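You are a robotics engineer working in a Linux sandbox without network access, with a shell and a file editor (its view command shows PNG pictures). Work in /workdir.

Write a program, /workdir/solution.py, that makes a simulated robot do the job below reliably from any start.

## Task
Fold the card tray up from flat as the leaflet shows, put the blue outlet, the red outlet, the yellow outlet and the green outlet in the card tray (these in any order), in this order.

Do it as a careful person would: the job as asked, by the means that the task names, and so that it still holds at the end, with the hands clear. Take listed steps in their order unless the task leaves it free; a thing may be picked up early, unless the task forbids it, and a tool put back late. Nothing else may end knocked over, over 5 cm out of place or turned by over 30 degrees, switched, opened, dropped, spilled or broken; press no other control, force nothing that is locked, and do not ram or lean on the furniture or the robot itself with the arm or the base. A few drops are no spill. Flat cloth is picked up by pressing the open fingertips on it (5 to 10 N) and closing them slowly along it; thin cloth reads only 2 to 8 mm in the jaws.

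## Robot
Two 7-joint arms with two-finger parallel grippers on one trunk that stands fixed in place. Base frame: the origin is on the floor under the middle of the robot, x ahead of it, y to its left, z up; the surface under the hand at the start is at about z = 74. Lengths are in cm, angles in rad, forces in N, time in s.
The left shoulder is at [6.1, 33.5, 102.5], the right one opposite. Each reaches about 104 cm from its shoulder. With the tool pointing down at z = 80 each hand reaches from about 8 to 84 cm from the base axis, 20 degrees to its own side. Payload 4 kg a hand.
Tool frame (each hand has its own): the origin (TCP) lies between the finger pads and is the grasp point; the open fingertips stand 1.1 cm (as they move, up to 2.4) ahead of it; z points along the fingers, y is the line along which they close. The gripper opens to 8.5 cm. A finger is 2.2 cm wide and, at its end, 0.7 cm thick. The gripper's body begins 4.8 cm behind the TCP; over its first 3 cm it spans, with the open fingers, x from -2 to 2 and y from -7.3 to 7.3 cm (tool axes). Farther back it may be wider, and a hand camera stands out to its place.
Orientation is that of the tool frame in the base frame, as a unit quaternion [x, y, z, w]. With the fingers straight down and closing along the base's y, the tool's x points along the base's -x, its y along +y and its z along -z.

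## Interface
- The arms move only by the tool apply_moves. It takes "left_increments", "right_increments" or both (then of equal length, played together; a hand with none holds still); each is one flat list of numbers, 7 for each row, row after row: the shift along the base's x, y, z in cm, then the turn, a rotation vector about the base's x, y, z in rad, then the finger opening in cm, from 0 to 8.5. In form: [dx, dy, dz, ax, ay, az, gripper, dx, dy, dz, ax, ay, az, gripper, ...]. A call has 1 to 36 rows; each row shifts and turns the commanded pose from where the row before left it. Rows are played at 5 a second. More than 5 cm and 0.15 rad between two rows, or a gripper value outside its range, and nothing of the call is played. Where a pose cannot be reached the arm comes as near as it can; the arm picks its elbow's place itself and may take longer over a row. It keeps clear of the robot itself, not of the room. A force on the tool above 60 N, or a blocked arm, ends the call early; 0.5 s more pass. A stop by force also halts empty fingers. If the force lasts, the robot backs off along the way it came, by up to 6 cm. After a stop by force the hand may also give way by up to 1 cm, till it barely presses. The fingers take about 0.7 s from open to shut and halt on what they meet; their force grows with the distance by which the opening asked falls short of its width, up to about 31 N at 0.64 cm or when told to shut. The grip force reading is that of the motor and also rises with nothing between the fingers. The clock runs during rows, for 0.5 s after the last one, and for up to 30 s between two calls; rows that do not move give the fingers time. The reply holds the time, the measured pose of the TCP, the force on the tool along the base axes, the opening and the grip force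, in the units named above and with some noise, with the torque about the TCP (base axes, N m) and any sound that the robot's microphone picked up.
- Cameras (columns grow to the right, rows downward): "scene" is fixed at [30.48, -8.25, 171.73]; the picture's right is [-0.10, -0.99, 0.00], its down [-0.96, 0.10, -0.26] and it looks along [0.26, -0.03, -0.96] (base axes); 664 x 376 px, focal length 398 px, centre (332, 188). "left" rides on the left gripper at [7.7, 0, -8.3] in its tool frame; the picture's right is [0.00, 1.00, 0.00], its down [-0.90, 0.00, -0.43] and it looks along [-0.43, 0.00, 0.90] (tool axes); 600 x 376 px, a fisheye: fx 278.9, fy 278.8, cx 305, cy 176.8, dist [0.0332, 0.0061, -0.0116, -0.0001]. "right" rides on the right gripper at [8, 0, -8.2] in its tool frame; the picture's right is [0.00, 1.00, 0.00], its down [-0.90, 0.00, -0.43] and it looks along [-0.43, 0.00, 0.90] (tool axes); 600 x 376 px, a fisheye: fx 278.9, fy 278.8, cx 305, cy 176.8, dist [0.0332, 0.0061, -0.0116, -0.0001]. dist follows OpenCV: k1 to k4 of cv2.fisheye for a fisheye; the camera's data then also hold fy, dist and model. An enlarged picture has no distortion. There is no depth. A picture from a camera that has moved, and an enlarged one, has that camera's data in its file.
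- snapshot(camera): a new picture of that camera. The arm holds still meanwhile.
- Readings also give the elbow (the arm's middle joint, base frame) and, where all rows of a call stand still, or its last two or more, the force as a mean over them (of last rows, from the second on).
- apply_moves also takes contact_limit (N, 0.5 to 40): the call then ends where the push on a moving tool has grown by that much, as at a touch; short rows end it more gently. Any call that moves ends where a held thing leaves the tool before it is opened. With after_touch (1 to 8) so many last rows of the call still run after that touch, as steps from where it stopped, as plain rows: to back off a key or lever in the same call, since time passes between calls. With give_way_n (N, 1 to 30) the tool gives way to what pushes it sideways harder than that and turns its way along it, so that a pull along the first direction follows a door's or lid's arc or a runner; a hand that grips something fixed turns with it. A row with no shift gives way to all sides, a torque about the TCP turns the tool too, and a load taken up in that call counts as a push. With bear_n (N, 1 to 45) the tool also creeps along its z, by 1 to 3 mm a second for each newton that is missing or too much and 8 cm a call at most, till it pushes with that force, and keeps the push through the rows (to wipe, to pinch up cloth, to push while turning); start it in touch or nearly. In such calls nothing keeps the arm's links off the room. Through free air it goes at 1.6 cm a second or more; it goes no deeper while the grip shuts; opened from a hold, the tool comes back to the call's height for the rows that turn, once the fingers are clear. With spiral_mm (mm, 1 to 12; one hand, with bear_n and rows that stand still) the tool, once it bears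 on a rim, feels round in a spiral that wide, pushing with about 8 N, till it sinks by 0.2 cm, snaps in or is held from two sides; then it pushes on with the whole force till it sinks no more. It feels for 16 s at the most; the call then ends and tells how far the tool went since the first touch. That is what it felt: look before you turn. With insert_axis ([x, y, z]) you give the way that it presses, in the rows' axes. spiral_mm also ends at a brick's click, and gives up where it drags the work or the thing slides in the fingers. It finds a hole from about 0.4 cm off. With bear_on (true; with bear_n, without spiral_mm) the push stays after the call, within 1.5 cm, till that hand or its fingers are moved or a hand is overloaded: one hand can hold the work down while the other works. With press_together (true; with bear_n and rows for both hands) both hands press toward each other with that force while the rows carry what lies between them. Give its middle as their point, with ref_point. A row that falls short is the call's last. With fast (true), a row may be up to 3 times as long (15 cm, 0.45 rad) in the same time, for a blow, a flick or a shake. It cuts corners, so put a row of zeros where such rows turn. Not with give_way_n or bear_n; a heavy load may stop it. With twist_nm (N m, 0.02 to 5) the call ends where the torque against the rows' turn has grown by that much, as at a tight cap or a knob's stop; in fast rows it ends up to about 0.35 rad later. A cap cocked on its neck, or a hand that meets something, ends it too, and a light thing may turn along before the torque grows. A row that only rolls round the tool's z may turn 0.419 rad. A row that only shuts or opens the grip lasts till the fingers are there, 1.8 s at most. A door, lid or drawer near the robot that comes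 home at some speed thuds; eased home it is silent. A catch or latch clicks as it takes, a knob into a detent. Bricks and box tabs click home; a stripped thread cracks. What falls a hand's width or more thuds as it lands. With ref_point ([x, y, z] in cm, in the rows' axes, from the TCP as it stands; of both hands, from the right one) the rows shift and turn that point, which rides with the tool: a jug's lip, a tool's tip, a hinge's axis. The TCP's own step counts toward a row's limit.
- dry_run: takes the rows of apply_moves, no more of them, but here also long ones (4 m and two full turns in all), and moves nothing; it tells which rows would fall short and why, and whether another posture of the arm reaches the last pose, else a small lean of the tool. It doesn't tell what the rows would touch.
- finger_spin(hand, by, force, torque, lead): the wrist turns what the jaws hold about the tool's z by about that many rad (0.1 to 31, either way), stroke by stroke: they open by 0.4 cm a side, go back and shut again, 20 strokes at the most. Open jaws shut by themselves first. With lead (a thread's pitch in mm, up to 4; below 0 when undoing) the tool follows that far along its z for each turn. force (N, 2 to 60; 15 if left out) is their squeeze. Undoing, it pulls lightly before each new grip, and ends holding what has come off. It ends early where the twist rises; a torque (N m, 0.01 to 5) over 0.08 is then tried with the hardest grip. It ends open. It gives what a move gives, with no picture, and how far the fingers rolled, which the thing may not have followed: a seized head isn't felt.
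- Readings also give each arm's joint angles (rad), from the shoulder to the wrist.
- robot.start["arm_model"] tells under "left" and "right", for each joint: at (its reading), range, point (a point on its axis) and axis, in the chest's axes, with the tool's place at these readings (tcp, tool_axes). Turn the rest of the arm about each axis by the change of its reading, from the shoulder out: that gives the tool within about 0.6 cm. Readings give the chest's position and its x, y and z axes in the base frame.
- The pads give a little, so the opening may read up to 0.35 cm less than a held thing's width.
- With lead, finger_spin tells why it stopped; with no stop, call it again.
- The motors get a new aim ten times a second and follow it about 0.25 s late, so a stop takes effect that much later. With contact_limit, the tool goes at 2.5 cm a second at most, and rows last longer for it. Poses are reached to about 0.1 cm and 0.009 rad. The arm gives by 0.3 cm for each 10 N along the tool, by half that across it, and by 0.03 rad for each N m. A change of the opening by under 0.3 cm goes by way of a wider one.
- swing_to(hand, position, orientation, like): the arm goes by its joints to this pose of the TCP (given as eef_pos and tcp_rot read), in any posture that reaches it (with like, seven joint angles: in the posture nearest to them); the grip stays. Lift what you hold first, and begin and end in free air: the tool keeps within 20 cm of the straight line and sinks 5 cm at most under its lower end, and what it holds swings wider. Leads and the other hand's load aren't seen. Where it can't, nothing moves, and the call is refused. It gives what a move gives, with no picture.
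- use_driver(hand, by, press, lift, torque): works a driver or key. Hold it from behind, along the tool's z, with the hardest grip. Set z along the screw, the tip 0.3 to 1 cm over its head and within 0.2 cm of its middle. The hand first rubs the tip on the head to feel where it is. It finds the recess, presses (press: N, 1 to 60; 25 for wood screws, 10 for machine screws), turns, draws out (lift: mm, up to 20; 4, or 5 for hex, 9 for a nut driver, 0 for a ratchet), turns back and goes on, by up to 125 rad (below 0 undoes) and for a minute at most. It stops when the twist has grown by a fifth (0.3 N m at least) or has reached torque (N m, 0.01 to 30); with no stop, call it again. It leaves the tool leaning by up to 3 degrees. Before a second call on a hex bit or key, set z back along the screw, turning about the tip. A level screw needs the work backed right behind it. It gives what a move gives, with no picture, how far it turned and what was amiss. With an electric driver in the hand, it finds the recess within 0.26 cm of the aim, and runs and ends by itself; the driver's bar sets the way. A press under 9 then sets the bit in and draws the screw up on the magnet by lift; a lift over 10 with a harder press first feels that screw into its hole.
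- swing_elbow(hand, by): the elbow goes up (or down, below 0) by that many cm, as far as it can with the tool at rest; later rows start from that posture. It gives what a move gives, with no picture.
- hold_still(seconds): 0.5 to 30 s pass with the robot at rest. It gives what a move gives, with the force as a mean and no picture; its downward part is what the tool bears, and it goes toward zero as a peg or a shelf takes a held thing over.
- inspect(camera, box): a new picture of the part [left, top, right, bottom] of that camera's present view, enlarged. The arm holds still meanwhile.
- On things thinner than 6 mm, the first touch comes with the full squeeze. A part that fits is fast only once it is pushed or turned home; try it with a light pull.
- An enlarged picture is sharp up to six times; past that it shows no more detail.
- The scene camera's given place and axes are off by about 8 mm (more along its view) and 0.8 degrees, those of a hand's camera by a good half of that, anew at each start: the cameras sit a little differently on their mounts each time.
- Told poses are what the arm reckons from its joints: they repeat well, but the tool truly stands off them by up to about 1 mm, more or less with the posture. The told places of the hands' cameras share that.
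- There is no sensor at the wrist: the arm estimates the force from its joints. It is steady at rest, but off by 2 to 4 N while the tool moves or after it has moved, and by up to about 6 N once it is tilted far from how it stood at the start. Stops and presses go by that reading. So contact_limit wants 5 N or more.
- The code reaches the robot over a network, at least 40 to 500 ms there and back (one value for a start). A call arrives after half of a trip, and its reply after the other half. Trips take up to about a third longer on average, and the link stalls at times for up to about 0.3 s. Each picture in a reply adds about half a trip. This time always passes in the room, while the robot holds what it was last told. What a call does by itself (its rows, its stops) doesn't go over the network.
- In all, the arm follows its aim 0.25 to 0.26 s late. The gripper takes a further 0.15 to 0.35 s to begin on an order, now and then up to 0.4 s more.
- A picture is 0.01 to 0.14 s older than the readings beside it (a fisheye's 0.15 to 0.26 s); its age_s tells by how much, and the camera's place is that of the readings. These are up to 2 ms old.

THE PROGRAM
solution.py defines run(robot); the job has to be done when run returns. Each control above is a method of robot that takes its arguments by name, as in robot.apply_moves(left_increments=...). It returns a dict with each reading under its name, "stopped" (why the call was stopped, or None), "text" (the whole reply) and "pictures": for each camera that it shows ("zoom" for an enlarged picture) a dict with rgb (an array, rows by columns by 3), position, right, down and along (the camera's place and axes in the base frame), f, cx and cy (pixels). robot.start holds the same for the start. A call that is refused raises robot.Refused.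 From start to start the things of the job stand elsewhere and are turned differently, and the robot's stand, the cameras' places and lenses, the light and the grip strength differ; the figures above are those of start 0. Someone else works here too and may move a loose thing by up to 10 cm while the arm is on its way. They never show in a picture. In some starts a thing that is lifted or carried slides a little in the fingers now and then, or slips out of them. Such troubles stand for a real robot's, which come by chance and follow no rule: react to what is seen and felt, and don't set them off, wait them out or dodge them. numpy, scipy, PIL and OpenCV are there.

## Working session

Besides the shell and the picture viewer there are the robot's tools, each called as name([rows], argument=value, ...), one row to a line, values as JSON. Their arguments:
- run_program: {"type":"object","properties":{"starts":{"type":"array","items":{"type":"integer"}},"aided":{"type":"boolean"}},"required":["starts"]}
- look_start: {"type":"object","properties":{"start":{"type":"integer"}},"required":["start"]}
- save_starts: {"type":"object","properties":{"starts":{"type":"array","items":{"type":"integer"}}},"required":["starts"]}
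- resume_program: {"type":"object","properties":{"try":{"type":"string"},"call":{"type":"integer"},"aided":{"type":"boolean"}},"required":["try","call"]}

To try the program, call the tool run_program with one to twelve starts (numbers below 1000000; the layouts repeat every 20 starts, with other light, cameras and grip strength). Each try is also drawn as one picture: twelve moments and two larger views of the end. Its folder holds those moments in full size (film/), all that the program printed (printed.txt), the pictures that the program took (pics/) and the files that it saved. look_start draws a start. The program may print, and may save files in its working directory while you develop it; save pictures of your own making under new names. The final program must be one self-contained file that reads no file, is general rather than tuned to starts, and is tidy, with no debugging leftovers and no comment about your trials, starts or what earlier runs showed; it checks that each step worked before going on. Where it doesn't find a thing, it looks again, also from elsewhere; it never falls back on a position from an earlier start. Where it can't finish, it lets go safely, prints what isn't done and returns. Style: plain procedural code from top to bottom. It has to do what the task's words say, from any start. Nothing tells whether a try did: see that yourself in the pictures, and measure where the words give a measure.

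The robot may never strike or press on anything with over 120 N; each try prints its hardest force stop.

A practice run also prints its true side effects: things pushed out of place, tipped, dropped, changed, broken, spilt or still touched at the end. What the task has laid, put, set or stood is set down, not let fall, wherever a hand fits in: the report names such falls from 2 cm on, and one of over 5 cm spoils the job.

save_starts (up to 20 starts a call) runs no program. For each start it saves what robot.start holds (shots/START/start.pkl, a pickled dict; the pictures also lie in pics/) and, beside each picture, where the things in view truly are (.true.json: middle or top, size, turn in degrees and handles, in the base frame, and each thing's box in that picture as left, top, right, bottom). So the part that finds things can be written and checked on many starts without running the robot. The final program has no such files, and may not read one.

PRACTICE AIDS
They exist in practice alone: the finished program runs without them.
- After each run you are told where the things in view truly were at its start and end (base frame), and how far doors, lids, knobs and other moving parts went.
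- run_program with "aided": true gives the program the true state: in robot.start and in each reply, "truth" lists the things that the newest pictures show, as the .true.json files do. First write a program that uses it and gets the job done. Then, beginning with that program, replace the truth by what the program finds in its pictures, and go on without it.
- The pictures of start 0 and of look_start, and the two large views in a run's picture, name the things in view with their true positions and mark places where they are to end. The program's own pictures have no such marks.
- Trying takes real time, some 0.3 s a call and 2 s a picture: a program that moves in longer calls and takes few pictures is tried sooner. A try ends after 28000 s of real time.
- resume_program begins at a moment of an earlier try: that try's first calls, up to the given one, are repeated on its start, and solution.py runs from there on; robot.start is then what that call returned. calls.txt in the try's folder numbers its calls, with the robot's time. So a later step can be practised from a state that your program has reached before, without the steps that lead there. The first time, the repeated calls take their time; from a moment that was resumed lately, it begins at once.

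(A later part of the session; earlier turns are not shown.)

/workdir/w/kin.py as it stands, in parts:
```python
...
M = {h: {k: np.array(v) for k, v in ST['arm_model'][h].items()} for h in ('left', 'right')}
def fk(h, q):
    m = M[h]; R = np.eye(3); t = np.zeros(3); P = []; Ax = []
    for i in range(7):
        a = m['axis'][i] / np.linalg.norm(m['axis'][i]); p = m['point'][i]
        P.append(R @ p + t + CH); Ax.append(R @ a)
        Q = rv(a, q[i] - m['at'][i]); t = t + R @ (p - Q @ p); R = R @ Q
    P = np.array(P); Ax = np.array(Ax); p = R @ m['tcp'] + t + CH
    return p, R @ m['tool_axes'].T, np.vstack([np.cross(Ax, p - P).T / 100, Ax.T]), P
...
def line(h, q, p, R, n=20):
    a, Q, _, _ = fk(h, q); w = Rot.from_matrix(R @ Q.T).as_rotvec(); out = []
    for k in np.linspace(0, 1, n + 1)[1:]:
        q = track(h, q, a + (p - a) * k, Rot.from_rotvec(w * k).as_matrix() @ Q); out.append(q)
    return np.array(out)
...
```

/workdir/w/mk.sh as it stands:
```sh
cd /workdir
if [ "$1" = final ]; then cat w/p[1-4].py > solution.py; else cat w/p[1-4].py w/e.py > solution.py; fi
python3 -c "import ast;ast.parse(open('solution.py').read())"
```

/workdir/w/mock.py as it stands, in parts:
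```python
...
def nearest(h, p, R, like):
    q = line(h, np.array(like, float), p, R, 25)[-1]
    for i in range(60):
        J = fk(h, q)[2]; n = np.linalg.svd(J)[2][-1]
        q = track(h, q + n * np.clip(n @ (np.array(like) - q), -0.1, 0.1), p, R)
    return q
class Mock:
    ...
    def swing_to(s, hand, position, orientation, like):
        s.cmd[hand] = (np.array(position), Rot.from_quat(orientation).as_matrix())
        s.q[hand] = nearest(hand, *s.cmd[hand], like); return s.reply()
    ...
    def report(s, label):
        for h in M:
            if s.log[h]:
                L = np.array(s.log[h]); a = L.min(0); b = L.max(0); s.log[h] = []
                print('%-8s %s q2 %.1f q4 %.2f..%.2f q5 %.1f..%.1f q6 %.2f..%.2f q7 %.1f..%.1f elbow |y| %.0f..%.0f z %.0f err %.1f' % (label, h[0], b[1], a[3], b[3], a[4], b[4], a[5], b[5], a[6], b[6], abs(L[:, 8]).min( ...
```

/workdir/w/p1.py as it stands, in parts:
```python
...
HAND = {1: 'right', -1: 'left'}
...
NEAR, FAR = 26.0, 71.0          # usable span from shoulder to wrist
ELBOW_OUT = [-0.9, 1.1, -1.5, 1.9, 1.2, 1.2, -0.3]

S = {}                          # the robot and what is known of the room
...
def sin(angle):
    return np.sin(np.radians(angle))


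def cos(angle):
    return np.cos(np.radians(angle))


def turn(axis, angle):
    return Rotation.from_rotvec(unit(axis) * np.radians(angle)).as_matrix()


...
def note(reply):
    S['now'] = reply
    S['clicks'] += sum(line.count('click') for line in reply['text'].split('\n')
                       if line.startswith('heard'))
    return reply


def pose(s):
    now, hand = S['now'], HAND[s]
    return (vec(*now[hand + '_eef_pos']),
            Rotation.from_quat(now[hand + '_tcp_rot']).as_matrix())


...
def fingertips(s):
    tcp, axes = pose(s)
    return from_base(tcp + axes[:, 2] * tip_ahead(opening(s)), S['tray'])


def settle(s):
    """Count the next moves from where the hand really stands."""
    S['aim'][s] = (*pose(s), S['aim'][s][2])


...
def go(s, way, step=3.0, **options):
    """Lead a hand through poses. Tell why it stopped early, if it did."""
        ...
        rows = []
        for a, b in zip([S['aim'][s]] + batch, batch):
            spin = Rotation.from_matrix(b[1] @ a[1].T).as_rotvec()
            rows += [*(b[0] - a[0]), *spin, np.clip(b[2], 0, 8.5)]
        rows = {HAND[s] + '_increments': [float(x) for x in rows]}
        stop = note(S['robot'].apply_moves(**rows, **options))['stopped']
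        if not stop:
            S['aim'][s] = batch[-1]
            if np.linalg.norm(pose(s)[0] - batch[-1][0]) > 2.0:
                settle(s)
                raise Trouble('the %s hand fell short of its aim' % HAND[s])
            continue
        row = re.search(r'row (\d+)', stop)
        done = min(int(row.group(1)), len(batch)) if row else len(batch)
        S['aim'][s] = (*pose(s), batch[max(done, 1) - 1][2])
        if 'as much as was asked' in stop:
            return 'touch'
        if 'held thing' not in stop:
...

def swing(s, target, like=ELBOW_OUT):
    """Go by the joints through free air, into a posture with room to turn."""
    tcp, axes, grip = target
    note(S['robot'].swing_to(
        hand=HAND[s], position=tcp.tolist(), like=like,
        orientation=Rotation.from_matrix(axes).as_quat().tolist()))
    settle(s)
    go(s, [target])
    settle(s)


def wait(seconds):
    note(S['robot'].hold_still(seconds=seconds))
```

run_program(starts=[20,21,24,27,30,39], aided=true)

```text
start 20: the program crashed; ended at 41 s after 15 calls; force stops 0; side effects: none; picture: runs/029_start20/film.png
truly, at the start (base frame, cm): card tray middle [49.2, -6.3, 74.1], turned -57.0 degrees; blue outlet middle [69.3, 11.7, 76.9], turned -44.0 degrees; card tray inside top [49.5, -6.0, 74.3], turned -57.0 degrees; red outlet middle [70.5, -10.8, 76.9], turned -93.0 degrees; yellow outlet middle [72.0, -19.6, 76.9], turned 168.0 degrees; green outlet middle [73.7, -30.9, 76.9], turned -110.0 degrees; card tray left back ear middle [50.1, 10.5, 74.1], turned to 0.0 degrees (shut 90.0, open 0.0); card tray left wall top middle [39.4, 8.8, 74.1], turned to 0.0 degrees (shut 90.0, open 0.0); card tray left outer wall middle [41.4, 5.7, 74.1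], turned to 0.0 degrees (shut 90.0, open 0.0); card tray right front ear middle [48.2, -23.0, 74.1], turned to 0.0 degrees (shut 90.0, open 0.0); card tray left inner wall middle [37.3, 11.9, 74.1], turned to 0.0 degrees (shut 90.0, open 0.0); card tray right wall top middle [59.0, -21.3, 74.1], turned to 0.0 degrees (shut 90.0, open 0.0); card tray right outer wall middle [57.0, -18.2, 74.1], turned to 0.0 degrees (shut 90.0, open 0.0); card tray right inner wall middle [61.0, -24.4, 74.1], turned to 0.0 degrees (shut 90.0, open 0.0); card tray left front ear middle [33.5, -0.4, 74.1], turned to 0.0 degrees (shut 90.0, open 0.0); card tray back wall middle [57.6, -0.8, 74.1], turned to 0.0 degrees (shut 90.0, open 0.0)
truly, at the end (base frame, cm): card tray middle [49.2, -6.3, 74.1], turned -57.0 degrees; blue outlet middle [69.3, 11.7, 76.9], turned -44.0 degrees; card tray inside top [49.5, -6.0, 74.3], turned -57.0 degrees; red outlet middle [70.5, -10.8, 76.9], turned -93.0 degrees; yellow outlet middle [72.0, -19.6, 76.9], turned 168.0 degrees; green outlet middle [73.7, -30.9, 76.9], turned -110.0 degrees; card tray left back ear middle [50.1, 10.5, 74.1], turned to 0.0 degrees (shut 90.0, open 0.0); card tray right front ear middle [48.2, -23.0, 74.1], turned to 0.0 degrees (shut 90.0, open 0.0); card tray left outer wall middle [41.4, 5.7, 74.1], turned to 0.0 degrees (shut 90.0, open 0.0); card tray left wall top middle [39.4, 8.8, 74.1], turned to 0.0 degrees (shut 90.0, open 0.0); card tray right outer wall middle [57.0, -18.2, 74.1], turned to 0.0 degrees (shut 90.0, open 0.0); card tray right wall top middle [59.0, -21.3, 74.1], turned to 0.0 degrees (shut 90.0, open 0.0); card tray left inner wall middle [37.3, 11.9, 74.1], turned to 0.0 degrees (shut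 90.0, open 0.0); card tray right inner wall middle [61.0, -24.4, 74.1], turned to 0.0 degrees (shut 90.0, open 0.0); card tray back wall middle [57.6, -0.8, 74.1], turned to 0.0 degrees (shut 90.0, open 0.0); card tray front wall middle [40.7, -11.8, 74.1], turned to 0.0 degrees (shut 90.0, open 0.0)
truly, parts that move: card tray left back ear turns from 90 (shut) to 0 (open) degrees: 0 at the start, 0 to 0 on the way, 0 at the end; card tray left wall top turns from 90 (shut) to 0 (open) degrees: 0 at the start, 0 to 0 on the way, 0 at the end; card tray left outer wall turns from 90 (shut) to 0 (open) degrees: 0 at the start, 0 to 0 on the way, 0 at the end; card tray right front ear turns from 90 (shut) to 0 (open) degrees: 0 at the start, 0 to 0 on the way, 0 at the end; card tray left inner wall turns from 90 (shut) to 0 (open) degrees: 0 at the start, 0 to 0 on the way, 0 at the end; card tray right wall top turns from 90 (shut) to 0 (open) degrees: 0 at the start, 0 to 0 on the way, 0 at the end; card tray right outer wall turns from 90 (shut) to 0 (open) degrees: 0 at the start, 0 to 0 on the way, 0 at the end; card tray right inner wall turns from 90 (shut) to 0 (open) degrees: 0 at the start, 0 to 0 on the way, 0 at the end
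survey 1 [-2.2, -0.8, -1.4, 1.4, -0.8, 1.8, -2.5] survey -1 [-2.2, -0.8, -1.3, 1.4, -0.9, 1.9, -2.5] c1 1 [-2.2, -0.9, -1.5, 1.6, -0.9, 1.6, -2.5] c1 -1 [-2.1, -0.8, -1.8, 1.5, -0.7, 1.5, -2.9] c2 1 [-2.2, -1.0, -1.4, 1.6, -0.9, 1.7, -3.0] c2 -1 [-2.1, -0.8, -1.8, 1.5, -0.7, 1.5, -3.1] Traceback (most recent call last):
  File "<frozen runpy>", line 203, in _run_module_as_main
  File "<frozen runpy>", line 88, in _run_code
  File "solution.py", line 208, in run
    go(s, [(vec(x, y - s*8, 90), facing(s, 0), 8.5)]); snap(s, 'c3')
    ~~^^^^^^^^^^^^^^^^^^^^^^^^^^^^^^^^^^^^^^^^^^^^^^^
  File "solution.py", line 143, in go
    raise Trouble('the %s hand fell short of its aim' % HAND[s])
<run_path>.Trouble: the right hand fell short of its aim

start 21: the program crashed; ended at 29 s after 7 calls; force stops 0; side effects: none; picture: runs/029_start21/film.png
truly, at the start (base frame, cm): card tray middle [41.4, 13.9, 74.1], turned -77.0 degrees; blue outlet middle [63.6, 16.2, 76.9], turned -17.0 degrees; card tray inside top [41.7, 14.0, 74.3], turned -77.0 degrees; red outlet middle [67.3, 3.5, 76.9], turned -79.0 degrees; yellow outlet middle [72.2, 17.2, 76.9], turned -1.0 degrees; green outlet middle [60.6, -14.8, 76.9], turned -63.0 degrees; card tray left back ear middle [47.9, 29.4, 74.1], turned to 0.0 degrees (shut 90.0, open 0.0); card tray left wall top middle [37.2, 31.4, 74.1], turned to 0.0 degrees (shut 90.0, open 0.0); card tray left inner wall middle [36.3, 35.0, 74.1], turned to 0.0 degrees (shut 90.0, open 0.0); card tray left outer wall middle [38.1, 27.8, 74.1], turned to 0.0 degrees (shut 90.0, open 0.0); card tray right front ear middle [34.8, -1.5, 74.1], turned to 0.0 degrees (shut 90.0, open 0.0); card tray back wall middle [51.2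, 16.3, 74.1], turned to 0.0 degrees (shut 90.0, open 0.0); card tray right wall top middle [45.5, -3.6, 74.1], turned to 0.0 degrees (shut 90.0, open 0.0); card tray right outer wall middle [44.7, 0.1, 74.1], turned to 0.0 degrees (shut 90.0, open 0.0); card tray right inner wall middle [46.4, -7.1, 74.1], turned to 0.0 degrees (shut 90.0, open 0.0); card tray left front ear middle [28.6, 24.8, 74.1], turned to 0.0 degrees (shut 90.0, open 0.0)
truly, at the end (base frame, cm): card tray middle [41.4, 13.9, 74.1], turned -77.0 degrees; blue outlet middle [63.6, 16.2, 76.9], turned -17.0 degrees; card tray inside top [41.7, 14.0, 74.3], turned -77.0 degrees; red outlet middle [67.3, 3.5, 76.9], turned -79.0 degrees; yellow outlet middle [72.2, 17.2, 76.9], turned -1.0 degrees; green outlet middle [60.6, -14.8, 76.9], turned -63.0 degrees; card tray right inner wall middle [46.4, -7.1, 74.1], turned to 0.0 degrees (shut 90.0, open 0.0); card tray right wall top middle [45.5, -3.6, 74.1], turned to 0.0 degrees (shut 90.0, open 0.0); card tray right outer wall middle [44.7, 0.1, 74.1], turned to 0.0 degrees (shut 90.0, open 0.0); card tray right front ear middle [34.8, -1.5, 74.1], turned to 0.0 degrees (shut 90.0, open 0.0); card tray right back ear middle [54.1, 3.1, 74.1], turned to 0.0 degrees (shut 90.0, open 0.0); card tray front wall middle [31.6, 11.6, 74.1], turned to 0.0 degrees (shut 90.0, open 0.0); card tray left back ear middle [47.9, 29.4, 74.1], turned to 0.0 degrees (shut 90.0, open 0.0); card tray back wall middle [51.2, 16.3, 74.1], turned to 0.0 degrees (shut 90.0, open 0.0); card tray left outer wall middle [38.1, 27.8, 74.1], turned to 0.0 degrees (shut 90.0, open 0.0); card tray left wall top middle [37.2, 31.4, 74.1], turned to 0.0 degrees (shut 90.0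, open 0.0)
truly, parts that move: card tray left back ear turns from 90 (shut) to 0 (open) degrees: 0 at the start, 0 to 0 on the way, 0 at the end; card tray left wall top turns from 90 (shut) to 0 (open) degrees: 0 at the start, 0 to 0 on the way, 0 at the end; card tray left inner wall turns from 90 (shut) to 0 (open) degrees: 0 at the start, 0 to 0 on the way, 0 at the end; card tray left outer wall turns from 90 (shut) to 0 (open) degrees: 0 at the start, 0 to 0 on the way, 0 at the end; card tray right front ear turns from 90 (shut) to 0 (open) degrees: 0 at the start, 0 to 0 on the way, 0 at the end; card tray back wall turns from 90 (shut) to 0 (open) degrees: 0 at the start, 0 to 0 on the way, 0 at the end; card tray right wall top turns from 90 (shut) to 0 (open) degrees: 0 at the start, 0 to 0 on the way, 0 at the end; card tray right outer wall turns from 90 (shut) to 0 (open) degrees: 0 at the start, 0 to 0 on the way, 0 at the end
survey 1 [-2.2, -0.8, -1.4, 1.4, -0.8, 1.9, -2.5] survey -1 [-2.2, -0.8, -1.3, 1.4, -0.9, 1.9, -2.5] Traceback (most recent call last):
  File "<frozen runpy>", line 203, in _run_module_as_main
  File "<frozen runpy>", line 88, in _run_code
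  File "solution.py", line 203, in run
    for s in HAND: go(s, [(vec(x, y - s*19, 98), facing(s, 180), 8.5)])
                   ~~^^^^^^^^^^^^^^^^^^^^^^^^^^^^^^^^^^^^^^^^^^^^^^^^^^
  File "solution.py", line 143, in go
    raise Trouble('the %s hand fell short of its aim' % HAND[s])
<run_path>.Trouble: the right hand fell short of its aim

start 24: the program crashed; ended at 44 s after 15 calls; force stops 0; side effects: none; picture: runs/029_start24/film.png
truly, at the start (base frame, cm): card tray middle [38.5, 1.5, 74.1], turned -70.0 degrees; blue outlet middle [60.3, 24.1, 76.9], turned 143.0 degrees; card tray inside top [38.9, 1.6, 74.3], turned -70.0 degrees; red outlet middle [62.6, 8.7, 76.9], turned 91.0 degrees; yellow outlet middle [60.7, -6.5, 76.9], turned 153.0 degrees; green outlet middle [74.0, -16.4, 76.9], turned 139.0 degrees; card tray left back ear middle [43.3, 17.6, 74.1], turned to 0.0 degrees (shut 90.0, open 0.0); card tray back wall middle [48.0, 4.9, 74.1], turned to 0.0 degrees (shut 90.0, open 0.0); card tray left outer wall middle [33.7, 14.9, 74.1], turned to 0.0 degrees (shut 90.0, open 0.0); card tray left wall top middle [32.5, 18.4, 74.1], turned to 0.0 degrees (shut 90.0, open 0.0); card tray right wall top middle [44.6, -15.4, 74.1], turned to 0.0 degrees (shut 90.0, open 0.0); card tray right inner wall middle [45.8, -18.9, 74.1], turned to 0.0 degrees (shut 90.0, open 0.0); card tray right outer wall middle [43.3, -11.9, 74.1], turned to 0.0 degrees (shut 90.0, open 0.0); card tray left inner wall middle [31.2, 21.9, 74.1], turned to 0.0 degrees (shut 90.0, open 0.0); card tray right front ear middle [33.7, -14.5, 74.1], turned to 0.0 degrees (shut 90.0, open 0.0); card tray right back ear middle [52.4, -7.8, 74.1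], turned to 0.0 degrees (shut 90.0, open 0.0)
truly, at the end (base frame, cm): card tray middle [38.5, 1.5, 74.1], turned -70.0 degrees; blue outlet middle [60.3, 24.1, 76.9], turned 143.0 degrees; card tray inside top [38.9, 1.6, 74.3], turned -70.0 degrees; red outlet middle [62.6, 8.7, 76.9], turned 91.0 degrees; yellow outlet middle [60.7, -6.5, 76.9], turned 153.0 degrees; green outlet middle [74.0, -16.4, 76.9], turned 139.0 degrees; card tray right front ear middle [33.7, -14.5, 74.1], turned to 0.0 degrees (shut 90.0, open 0.0); card tray right wall top middle [44.6, -15.4, 74.1], turned to 0.0 degrees (shut 90.0, open 0.0); card tray left back ear middle [43.3, 17.6, 74.1], turned to 0.0 degrees (shut 90.0, open 0.0); card tray right outer wall middle [43.3, -11.9, 74.1], turned to 0.0 degrees (shut 90.0, open 0.0); card tray left wall top middle [32.5, 18.4, 74.1], turned to 0.0 degrees (shut 90.0, open 0.0); card tray right inner wall middle [45.8, -18.9, 74.1], turned to 0.0 degrees (shut 90.0, open 0.0); card tray left outer wall middle [33.7, 14.9, 74.1], turned to 0.0 degrees (shut 90.0, open 0.0); card tray left inner wall middle [31.2, 21.9, 74.1], turned to 0.0 degrees (shut 90.0, open 0.0); card tray right back ear middle [52.4, -7.8, 74.1], turned to 0.0 degrees (shut 90.0, open 0.0); card tray left front ear middle [24.6, 10.9, 74.1], turned to 0.0 degrees (shut 90.0, open 0.0)
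truly, parts that move: card tray left back ear turns from 90 (shut) to 0 (open) degrees: 0 at the start, 0 to 0 on the way, 0 at the end; card tray back wall turns from 90 (shut) to 0 (open) degrees: 0 at the start, 0 to 0 on the way, 0 at the end; card tray left outer wall turns from 90 (shut) to 0 (open) degrees: 0 at the start, 0 to 0 on the way, 0 at the end; card tray left wall top turns from 90 (shut) to 0 (open) degrees: 0 at the start, 0 to 0 on the way, 0 at the end; card tray right wall top turns from 90 (shut) to 0 (open) degrees: 0 at the start, 0 to 0 on the way, 0 at the end; card tray right inner wall turns from 90 (shut) to 0 (open) degrees: 0 at the start, 0 to 0 on the way, 0 at the end; card tray right outer wall turns from 90 (shut) to 0 (open) degrees: 0 at the start, 0 to 0 on the way, 0 at the end; card tray left inner wall turns from 90 (shut) to 0 (open) degrees: 0 at the start, 0 to 0 on the way, 0 at the end
survey 1 [-2.2, -0.8, -1.4, 1.4, -0.8, 1.8, -2.5] survey -1 [-2.2, -0.8, -1.3, 1.4, -0.9, 1.9, -2.5] c1 1 [-1.8, -0.9, -1.3, 1.8, -0.9, 1.6, -2.6] c1 -1 [-1.8, -0.6, -1.6, 1.9, -0.6, 1.3, -2.8] c2 1 [-2.0, -1.3, -0.9, 1.8, -1.0, 2.0, -3.1] c2 -1 [-1.8, -0.9, -1.3, 1.9, -0.9, 1.6, -3.0] Traceback (most recent call last):
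  File "<frozen runpy>", line 203, in _run_module_as_main
  File "<frozen runpy>", line 88, in _run_code
  File "solution.py", line 208, in run
    go(s, [(vec(x, y - s*8, 90), facing(s, 0), 8.5)]); snap(s, 'c3')
    ~~^^^^^^^^^^^^^^^^^^^^^^^^^^^^^^^^^^^^^^^^^^^^^^^
  File "solution.py", line 143, in go
    raise Trouble('the %s hand fell short of its aim' % HAND[s])
<run_path>.Trouble: the right hand fell short of its aim

start 27: the program crashed; ended at 42 s after 15 calls; force stops 0; side effects: none; picture: runs/029_start27/film.png
truly, at the start (base frame, cm): card tray middle [58.7, 8.0, 74.1], turned -93.0 degrees; blue outlet middle [75.1, 2.6, 76.9], turned 87.0 degrees; card tray inside top [59.1, 8.0, 74.3], turned -93.0 degrees; red outlet middle [79.5, 11.8, 76.9], turned 38.0 degrees; yellow outlet middle [77.6, -9.4, 76.9], turned 68.0 degrees; green outlet middle [68.8, -16.4, 76.9], turned 85.0 degrees; card tray right inner wall middle [57.6, -13.7, 74.2], turned to 0.0 degrees (shut 90.0, open 0.0); card tray right wall top middle [57.8, -10.0, 74.2], turned to 0.0 degrees (shut 90.0, open 0.0); card tray right front ear middle [48.1, -5.0, 74.1], turned to 0.0 degrees (shut 90.0, open 0.0); card tray right outer wall middle [58.0, -6.3, 74.2], turned to 0.0 degrees (shut 90.0, open 0.0); card tray left front ear middle [49.4, 21.9, 74.1], turned to 0.0 degrees (shut 90.0, open 0.0); card tray right back ear middle [67.9, -6.0, 74.1], turned to 0.0 degrees (shut 90.0, open 0.0); card tray front wall middle [48.6, 8.5, 74.1], turned to 0.0 degrees (shut 90.0, open 0.0); lamp barrel middle [65.4, -48.5, 75.6], turned -90.0 degrees; card tray left outer wall middle [59.4, 22.2, 74.1], turned to 0.0 degrees (shut 90.0, open 0.0); card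 tray left wall top middle [59.6, 25.9, 74.1], turned to 0.0 degrees (shut 90.0, open 0.0)
truly, at the end (base frame, cm): card tray middle [58.7, 8.0, 74.1], turned -93.0 degrees; blue outlet middle [75.1, 2.6, 76.9], turned 87.0 degrees; card tray inside top [59.1, 8.0, 74.3], turned -93.0 degrees; red outlet middle [79.5, 11.8, 76.9], turned 38.0 degrees; yellow outlet middle [77.6, -9.4, 76.9], turned 68.0 degrees; green outlet middle [68.8, -16.4, 76.9], turned 85.0 degrees; card tray right wall top middle [57.8, -10.0, 74.2], turned to 0.0 degrees (shut 90.0, open 0.0); card tray right inner wall middle [57.6, -13.7, 74.2], turned to 0.0 degrees (shut 90.0, open 0.0); card tray right outer wall middle [58.0, -6.3, 74.2], turned to 0.0 degrees (shut 90.0, open 0.0); card tray left wall top middle [59.6, 25.9, 74.1], turned to 0.0 degrees (shut 90.0, open 0.0); card tray left inner wall middle [59.7, 29.6, 74.1], turned to 0.0 degrees (shut 90.0, open 0.0); card tray left outer wall middle [59.4, 22.2, 74.1], turned to 0.0 degrees (shut 90.0, open 0.0); card tray right back ear middle [67.9, -6.0, 74.1], turned to 0.0 degrees (shut 90.0, open 0.0); card tray right front ear middle [48.1, -5.0, 74.1], turned to 0.0 degrees (shut 90.0, open 0.0); card tray left front ear middle [49.4, 21.9, 74.1], turned to 0.0 degrees (shut 90.0, open 0.0); card tray left back ear middle [69.3, 21.0, 74.1], turned to 0.0 degrees (shut 90.0, open 0.0)
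truly, parts that move: card tray right inner wall turns from 90 (shut) to 0 (open) degrees: 0 at the start, 0 to 0 on the way, 0 at the end; card tray right wall top turns from 90 (shut) to 0 (open) degrees: 0 at the start, 0 to 0 on the way, 0 at the end; card tray right front ear turns from 90 (shut) to 0 (open) degrees: 0 at the start, 0 to 0 on the way, 0 at the end; card tray right outer wall turns from 90 (shut) to 0 (open) degrees: 0 at the start, 0 to 0 on the way, 0 at the end; card tray left front ear turns from 90 (shut) to 0 (open) degrees: 0 at the start, 0 to 0 on the way, 0 at the end; card tray right back ear turns from 90 (shut) to 0 (open) degrees: 0 at the start, 0 to 0 on the way, 0 at the end; card tray front wall turns from 90 (shut) to 0 (open) degrees: 0 at the start, 0 to 0 on the way, 0 at the end; card tray left outer wall turns from 90 (shut) to 0 (open) degrees: 0 at the start, 0 to 0 on the way, 0 at the end
survey 1 [-2.2, -0.8, -1.4, 1.4, -0.8, 1.8, -2.5] survey -1 [-2.2, -0.8, -1.4, 1.4, -0.8, 1.8, -2.5] c1 1 [-2.3, -1.1, -1.6, 1.1, -1.1, 1.8, -2.9] c1 -1 [-2.5, -1.0, -1.6, 1.3, -1.0, 1.7, -2.5] c2 1 [-2.3, -1.3, -1.2, 1.1, -1.5, 2.1, -3.1] c2 -1 [-2.5, -1.1, -1.5, 1.3, -1.1, 1.8, -3.1] Traceback (most recent call last):
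  File "<frozen runpy>", line 203, in _run_module_as_main
  File "<frozen runpy>", line 88, in _run_code
  File "solution.py", line 208, in run
    go(s, [(vec(x, y - s*8, 90), facing(s, 0), 8.5)]); snap(s, 'c3')
    ~~^^^^^^^^^^^^^^^^^^^^^^^^^^^^^^^^^^^^^^^^^^^^^^^
  File "solution.py", line 143, in go
    raise Trouble('the %s hand fell short of its aim' % HAND[s])
<run_path>.Trouble: the right hand fell short of its aim

start 30: the program crashed; ended at 41 s after 15 calls; force stops 0; side effects: none; picture: runs/029_start30/film.png
truly, at the start (base frame, cm): card tray middle [40.4, -5.9, 74.1], turned -74.0 degrees; blue outlet middle [53.4, 12.8, 76.9], turned 110.0 degrees; card tray inside top [40.8, -5.8, 74.3], turned -74.0 degrees; red outlet middle [64.8, 10.4, 76.9], turned 110.0 degrees; yellow outlet middle [61.5, 0.1, 76.9], turned 161.0 degrees; green outlet middle [62.0, -17.1, 76.9], turned -88.0 degrees; card tray right wall top middle [45.4, -23.2, 74.1], turned to 0.0 degrees (shut 90.0, open 0.0); card tray right back ear middle [53.7, -16.1, 74.1], turned to 0.0 degrees (shut 90.0, open 0.0); card tray right outer wall middle [44.4, -19.6, 74.1], turned to 0.0 degrees (shut 90.0, open 0.0); card tray right inner wall middle [46.4, -26.7, 74.1], turned to 0.0 degrees (shut 90.0, open 0.0); card tray right front ear middle [34.6, -21.6, 74.1], turned to 0.0 degrees (shut 90.0, open 0.0); card tray left back ear middle [46.3, 9.8, 74.1], turned to 0.0 degrees (shut 90.0, open 0.0); card tray back wall middle [50.1, -3.1, 74.1], turned to 0.0 degrees (shut 90.0, open 0.0); card tray left inner wall middle [34.5, 15.0, 74.1], turned to 0.0 degrees (shut 90.0, open 0.0); card tray left wall top middle [35.5, 11.4, 74.1], turned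 to 0.0 degrees (shut 90.0, open 0.0); card tray left outer wall middle [36.5, 7.8, 74.1], turned to 0.0 degrees (shut 90.0, open 0.0)
truly, at the end (base frame, cm): card tray middle [40.4, -5.9, 74.1], turned -74.0 degrees; blue outlet middle [53.4, 12.8, 76.9], turned 110.0 degrees; card tray inside top [40.8, -5.8, 74.3], turned -74.0 degrees; red outlet middle [64.8, 10.4, 76.9], turned 110.0 degrees; yellow outlet middle [61.5, 0.1, 76.9], turned 161.0 degrees; green outlet middle [62.0, -17.1, 76.9], turned -88.0 degrees; card tray right wall top middle [45.4, -23.2, 74.1], turned to 0.0 degrees (shut 90.0, open 0.0); card tray left wall top middle [35.5, 11.4, 74.1], turned to 0.0 degrees (shut 90.0, open 0.0); card tray right inner wall middle [46.4, -26.7, 74.1], turned to 0.0 degrees (shut 90.0, open 0.0); card tray right front ear middle [34.6, -21.6, 74.1], turned to 0.0 degrees (shut 90.0, open 0.0); card tray right outer wall middle [44.4, -19.6, 74.1], turned to 0.0 degrees (shut 90.0, open 0.0); card tray left inner wall middle [34.5, 15.0, 74.1], turned to 0.0 degrees (shut 90.0, open 0.0); card tray left outer wall middle [36.5, 7.8, 74.1], turned to 0.0 degrees (shut 90.0, open 0.0); card tray left back ear middle [46.3, 9.8, 74.1], turned to 0.0 degrees (shut 90.0, open 0.0); card tray right back ear middle [53.7, -16.1, 74.1], turned to 0.0 degrees (shut 90.0, open 0.0); card tray left front ear middle [27.2, 4.4, 74.1], turned to 0.0 degrees (shut 90.0, open 0.0)
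truly, parts that move: card tray right wall top turns from 90 (shut) to 0 (open) degrees: 0 at the start, 0 to 0 on the way, 0 at the end; card tray right back ear turns from 90 (shut) to 0 (open) degrees: 0 at the start, 0 to 0 on the way, 0 at the end; card tray right outer wall turns from 90 (shut) to 0 (open) degrees: 0 at the start, 0 to 0 on the way, 0 at the end; card tray right inner wall turns from 90 (shut) to 0 (open) degrees: 0 at the start, 0 to 0 on the way, 0 at the end; card tray right front ear turns from 90 (shut) to 0 (open) degrees: 0 at the start, 0 to 0 on the way, 0 at the end; card tray left back ear turns from 90 (shut) to 0 (open) degrees: 0 at the start, 0 to 0 on the way, 0 at the end; card tray back wall turns from 90 (shut) to 0 (open) degrees: 0 at the start, 0 to 0 on the way, 0 at the end; card tray left inner wall turns from 90 (shut) to 0 (open) degrees: 0 at the start, 0 to 0 on the way, 0 at the end
survey 1 [-2.2, -0.8, -1.4, 1.4, -0.8, 1.8, -2.5] survey -1 [-2.2, -0.8, -1.4, 1.4, -0.8, 1.8, -2.5] c1 1 [-2.0, -0.8, -1.3, 1.9, -0.8, 1.5, -2.4] c1 -1 [-1.8, -0.6, -1.7, 1.7, -0.6, 1.4, -3.0] c2 1 [-2.0, -0.9, -1.3, 1.9, -0.8, 1.6, -3.1] c2 -1 [-1.8, -0.6, -1.7, 1.7, -0.6, 1.3, -3.1] Traceback (most recent call last):
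  File "<frozen runpy>", line 203, in _run_module_as_main
  File "<frozen runpy>", line 88, in _run_code
  File "solution.py", line 208, in run
    go(s, [(vec(x, y - s*8, 90), facing(s, 0), 8.5)]); snap(s, 'c3')
    ~~^^^^^^^^^^^^^^^^^^^^^^^^^^^^^^^^^^^^^^^^^^^^^^^
  File "solution.py", line 143, in go
    raise Trouble('the %s hand fell short of its aim' % HAND[s])
<run_path>.Trouble: the right hand fell short of its aim

start 39: the program crashed; ended at 41 s after 15 calls; force stops 0; side effects: none; picture: runs/029_start39/film.png
truly, at the start (base frame, cm): card tray middle [36.8, 7.4, 74.1], turned -66.0 degrees; blue outlet middle [62.3, 17.2, 76.9], turned 44.0 degrees; card tray inside top [37.2, 7.5, 74.3], turned -66.0 degrees; red outlet middle [64.7, 31.6, 76.9], turned -84.0 degrees; yellow outlet middle [65.3, -2.1, 76.9], turned 97.0 degrees; green outlet middle [68.2, -11.2, 76.9], turned 4.0 degrees; card tray right wall top middle [44.1, -9.1, 74.1], turned to 0.0 degrees (shut 90.0, open 0.0); card tray right outer wall middle [42.6, -5.7, 74.1], turned to 0.0 degrees (shut 90.0, open 0.0); card tray right inner wall middle [45.5, -12.5, 74.1], turned to 0.0 degrees (shut 90.0, open 0.0); card tray right back ear middle [51.3, -1.0, 74.1], turned to 0.0 degrees (shut 90.0, open 0.0); card tray right front ear middle [33.2, -9.0, 74.1], turned to 0.0 degrees (shut 90.0, open 0.0); card tray left back ear middle [40.5, 23.7, 74.1], turned to 0.0 degrees (shut 90.0, open 0.0); card tray back wall middle [46.1, 11.4, 74.1], turned to 0.0 degrees (shut 90.0, open 0.0); card tray front wall middle [27.6, 3.4, 74.1], turned to 0.0 degrees (shut 90.0, open 0.0); card tray left outer wall middle [31.1, 20.4, 74.1], turned to 0.0 degrees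 (shut 90.0, open 0.0); card tray left wall top middle [29.6, 23.9, 74.1], turned to 0.0 degrees (shut 90.0, open 0.0)
truly, at the end (base frame, cm): card tray middle [36.8, 7.4, 74.1], turned -66.0 degrees; blue outlet middle [62.3, 17.2, 76.9], turned 44.0 degrees; card tray inside top [37.2, 7.5, 74.3], turned -66.0 degrees; red outlet middle [64.7, 31.6, 76.9], turned -84.0 degrees; yellow outlet middle [65.3, -2.1, 76.9], turned 97.0 degrees; green outlet middle [68.2, -11.2, 76.9], turned 4.0 degrees; card tray right front ear middle [33.2, -9.0, 74.1], turned to 0.0 degrees (shut 90.0, open 0.0); card tray left back ear middle [40.5, 23.7, 74.1], turned to 0.0 degrees (shut 90.0, open 0.0); card tray right wall top middle [44.1, -9.1, 74.1], turned to 0.0 degrees (shut 90.0, open 0.0); card tray left wall top middle [29.6, 23.9, 74.1], turned to 0.0 degrees (shut 90.0, open 0.0); card tray right outer wall middle [42.6, -5.7, 74.1], turned to 0.0 degrees (shut 90.0, open 0.0); card tray right inner wall middle [45.5, -12.5, 74.1], turned to 0.0 degrees (shut 90.0, open 0.0); card tray left outer wall middle [31.1, 20.4, 74.1], turned to 0.0 degrees (shut 90.0, open 0.0); card tray left inner wall middle [28.2, 27.2, 74.1], turned to 0.0 degrees (shut 90.0, open 0.0); card tray front wall middle [27.6, 3.4, 74.1], turned to 0.0 degrees (shut 90.0, open 0.0); card tray back wall middle [46.1, 11.4, 74.1], turned to 0.0 degrees (shut 90.0, open 0.0)
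truly, parts that move: card tray right wall top turns from 90 (shut) to 0 (open) degrees: 0 at the start, 0 to 0 on the way, 0 at the end; card tray right outer wall turns from 90 (shut) to 0 (open) degrees: 0 at the start, 0 to 0 on the way, 0 at the end; card tray right inner wall turns from 90 (shut) to 0 (open) degrees: 0 at the start, 0 to 0 on the way, 0 at the end; card tray right back ear turns from 90 (shut) to 0 (open) degrees: 0 at the start, 0 to 0 on the way, 0 at the end; card tray right front ear turns from 90 (shut) to 0 (open) degrees: 0 at the start, 0 to 0 on the way, 0 at the end; card tray left back ear turns from 90 (shut) to 0 (open) degrees: 0 at the start, 0 to 0 on the way, 0 at the end; card tray back wall turns from 90 (shut) to 0 (open) degrees: 0 at the start, 0 to 0 on the way, 0 at the end; card tray front wall turns from 90 (shut) to 0 (open) degrees: 0 at the start, 0 to 0 on the way, 0 at the end
survey 1 [-2.2, -0.8, -1.4, 1.4, -0.8, 1.8, -2.5] survey -1 [-2.2, -0.8, -1.4, 1.4, -0.8, 1.9, -2.5] c1 1 [-1.7, -0.9, -1.3, 1.8, -0.9, 1.6, -2.7] c1 -1 [-1.8, -0.6, -1.5, 2.0, -0.6, 1.3, -2.6] c2 1 [-1.8, -1.3, -1.0, 1.8, -1.1, 2.0, -3.1] c2 -1 [-1.9, -0.8, -1.2, 2.0, -0.8, 1.5, -3.0] Traceback (most recent call last):
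  File "<frozen runpy>", line 203, in _run_module_as_main
  File "<frozen runpy>", line 88, in _run_code
  File "solution.py", line 208, in run
    go(s, [(vec(x, y - s*8, 90), facing(s, 0), 8.5)]); snap(s, 'c3')
    ~~^^^^^^^^^^^^^^^^^^^^^^^^^^^^^^^^^^^^^^^^^^^^^^^
  File "solution.py", line 143, in go
    raise Trouble('the %s hand fell short of its aim' % HAND[s])
<run_path>.Trouble: the right hand fell short of its aim
```

```bash
cd /workdir/w; cat > t2.py <<'E'
from mock import *
def facing(s, az):
    a=np.radians(az); x=np.array([np.cos(a), s*np.sin(a),0]); z=np.array([0,0,-1.]); return np.column_stack([x,np.cross(z,x),z])
L=[-0.9, 1.1, -1.5, 1.9, 1.2, 1.2, -0.3]
print(M['right']['range'].T)
for p in ((48,-24,108),(42,-19,98),(42,0,80),(65,-10,80),(30,-15,80),(42,-30,80)):
    q=nearest('right',np.array(p,float),facing(1,0),L); out=[q]
    for az in (45,90,135,180):
        q=line('right',q,np.array(p,float),facing(1,az))[-1]; out.append(q)
    print(p,out[0],out[-1])
for L in ([-0.9, 1.1, -1.5, 1.9, 1.2, 1.2, -2.5],[-0.3,.5,-.9,1.5,.4,1.35,-2.5],[0.3,.5,0,1.8,0,1.35,-2.5]):
  for X,Y in ((38,0),(45,5),(45,-5),(58,8)):
    z=np.array([0,np.sin(np.radians(25)),-np.cos(np.radians(25))]); x=np.array([0,-1.,0]); x-=z*(x@z); x/=np.linalg.norm(x)
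    R=np.column_stack([x,np.cross(z,x),z]); p=np.array([X,Y-5.5,76.5])
    q=nearest('right',p,R,L); a,Q,_,P=fk('right',q); print(X,Y,q,P[3],np.linalg.norm(a-p).round(2),np.abs(Q-R).max().round(2))
E
python3 t2.py
```

```text
[[-3.05 -2.2  -3.05  0.03 -3.05 -2.04 -3.05]
 [ 3.05  2.2   3.05  2.53  3.05  2.04  3.05]]
(48, -24, 108) [-0.55  0.69 -1.51  1.39  0.7   1.68 -0.85] [-0.44  1.05 -2.02  1.39  1.07  2.04  1.95]
(42, -19, 98) [-0.5   0.69 -1.46  1.76  0.71  1.36 -1.1 ] [-0.34  1.25 -2.07  1.76  1.13  1.97  1.55]
(42, 0, 80) [ 0.12  1.11 -1.2   1.66  1.11  1.2  -1.6 ] [ 0.08  1.37 -1.55  1.66  1.37  1.53  1.41]
(65, -10, 80) [-0.03  1.3  -1.25  1.02  1.17  1.45 -0.92] [-0.05  1.41 -1.49  1.02  1.39  1.59  2.17]
(30, -15, 80) [-0.17  0.89 -1.25  2.29  1.17  0.93 -1.87] [-0.2   1.29 -1.63  2.28  1.32  1.43  1.07]
(42, -30, 80) [-0.69  1.01 -1.28  2.09  1.17  1.07 -1.21] [-0.72  1.35 -1.63  2.09  1.35  1.51  1.77]
38 0 [-0.13  0.89 -0.79  2.16  1.15  0.2  -3.05] [ 37.93 -37.76 129.47] 0.01 0.04
45 5 [-0.25  1.36 -1.36  1.87  1.43  0.88 -3.05] [ 45.47 -44.14 111.94] 0.0 0.1
45 -5 [-0.51  1.37 -1.39  1.99  1.39  0.89 -2.99] [ 41.32 -53.99 111.64] 0.0 0.0
58 8 [-0.14  1.44 -1.39  1.37  1.23  1.02 -2.72] [ 47.09 -39.79 108.6 ] 0.0 0.0
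38 0 [-0.03  0.82 -0.64  2.17  0.53  0.1  -2.49] [ 36.37 -34.59 131.57] 0.0 0.0
45 5 [-0.02  0.94 -0.74  1.88  0.6   0.32 -2.55] [ 39.68 -34.22 127.67] 0.0 0.0
45 -5 [-0.3   0.94 -0.82  2.    0.65  0.35 -2.41] [ 37.99 -43.79 127.6 ] 0.0 0.0
58 8 [-0.01  1.15 -0.86  1.38  0.58  0.69 -2.36] [ 44.2  -34.18 120.09] 0.0 0.0
38 0 [-0.01  0.8  -0.6   2.17  0.22  0.09 -2.19] [ 36.   -33.83 131.98] 0.0 0.0
45 5 [ 0.09  0.87 -0.57  1.89  0.11  0.28 -2.11] [ 37.92 -30.9  129.82] 0.0 0.0
45 -5 [-0.2   0.86 -0.65  2.    0.18  0.29 -1.97] [ 36.95 -40.03 130.12] 0.0 0.0
58 8 [ 0.16  1.02 -0.46  1.39 -0.03  0.62 -1.93] [ 41.26 -27.8  124.85] 0.0 0.0
```

```bash
cd /workdir; python3 - <<'E'
s=open('w/p1.py').read()
a=s.index('def swing('); b=s.index('def wait(')
s=s[:a]+'''def swing(s, target, posture=ELBOW_OUT):
    """Go by the joints through free air, into a posture with room to turn."""
    tcp, axes, _ = target
    azimuth = np.degrees(np.arctan2(s * axes[1, 0], axes[0, 0]))
    roll = np.radians((azimuth + 120) % 360 - 195)
    note(S['robot'].swing_to(
        hand=HAND[s], position=tcp.tolist(), like=posture + [float(roll)],
        orientation=Rotation.from_matrix(axes).as_quat().tolist()))
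    settle(s)
    go(s, [target])
    settle(s)


'''+s[b:]
s=s.replace("ELBOW_OUT = [-0.9, 1.1, -1.5, 1.9, 1.2, 1.2, -0.3]","ELBOW_OUT = [-0.9, 1.1, -1.5, 1.9, 1.2, 1.2]\nELBOW_UP = [-0.3, 1.0, -0.9, 1.9, 0.6, 0.7]")
s=s.replace("""            if np.linalg.norm(pose(s)[0] - batch[-1][0]) > 2.0:
""","""            tcp, axes = pose(s)
            if (np.linalg.norm(tcp - batch[-1][0]) > 2.0
                    or np.linalg.norm(axes - batch[-1][1]) > 0.3):
""")
open('w/p1.py','w').write(s)
E
sh w/mk.sh
cat > w/t3.py <<'E'
from mock import *
import runpy,os
os.chdir('/tmp')
m=runpy.run_path('/workdir/solution.py')
for n in (0,1,4,7,10,19):
    r=Mock(n); r.inspect=lambda **k: dict(pictures=dict(zoom=0))
    try: m['run'](r)
    except Exception as e: print('ERR',repr(e))
    print(); r.report(str(n))
E
cd w; python3 t3.py | cut -c1-130 | grep -v survey
```

```text
0        l q2 1.2 q4 0.78..1.70 q5 0.4..1.2 q6 1.17..1.80 q7 -1.0..2.4 elbow |y| 27..60 z 118 err 0.0
0        r q2 1.2 q4 0.71..1.70 q5 0.4..1.2 q6 1.07..1.80 q7 -0.9..2.6 elbow |y| 32..60 z 117 err 0.0
1        l q2 1.2 q4 0.68..1.95 q5 0.3..1.3 q6 0.92..1.80 q7 -0.8..2.4 elbow |y| 27..64 z 116 err 0.0
1        r q2 1.1 q4 1.27..1.74 q5 0.3..1.1 q6 1.13..1.80 q7 -1.2..2.2 elbow |y| 21..60 z 121 err 0.0
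4        l q2 1.2 q4 1.08..1.91 q5 0.2..1.2 q6 0.94..1.80 q7 -1.1..2.2 elbow |y| 32..61 z 118 err 0.0
4        r q2 1.2 q4 0.82..1.89 q5 0.3..1.3 q6 0.97..1.80 q7 -1.1..2.4 elbow |y| 30..61 z 117 err 0.0
7        l q2 1.3 q4 0.42..1.70 q5 0.6..1.2 q6 1.26..1.80 q7 -0.8..2.4 elbow |y| 23..60 z 116 err 0.0
7        r q2 1.2 q4 0.67..1.70 q5 0.6..1.2 q6 1.40..1.80 q7 -0.9..2.4 elbow |y| 25..60 z 118 err 0.0
10       l q2 1.2 q4 0.91..1.79 q5 0.3..1.2 q6 1.03..1.80 q7 -1.1..2.2 elbow |y| 27..60 z 119 err 0.0
10       r q2 1.2 q4 1.24..1.89 q5 0.3..1.2 q6 0.94..1.80 q7 -1.0..2.2 elbow |y| 35..61 z 119 err 0.0
19       l q2 1.2 q4 1.22..2.01 q5 0.2..1.3 q6 0.89..1.80 q7 -1.0..2.4 elbow |y| 36..61 z 117 err 0.0
19       r q2 1.2 q4 0.76..1.87 q5 0.3..1.2 q6 1.00..1.80 q7 -1.2..2.3 elbow |y| 26..61 z 117 err 0.0
```

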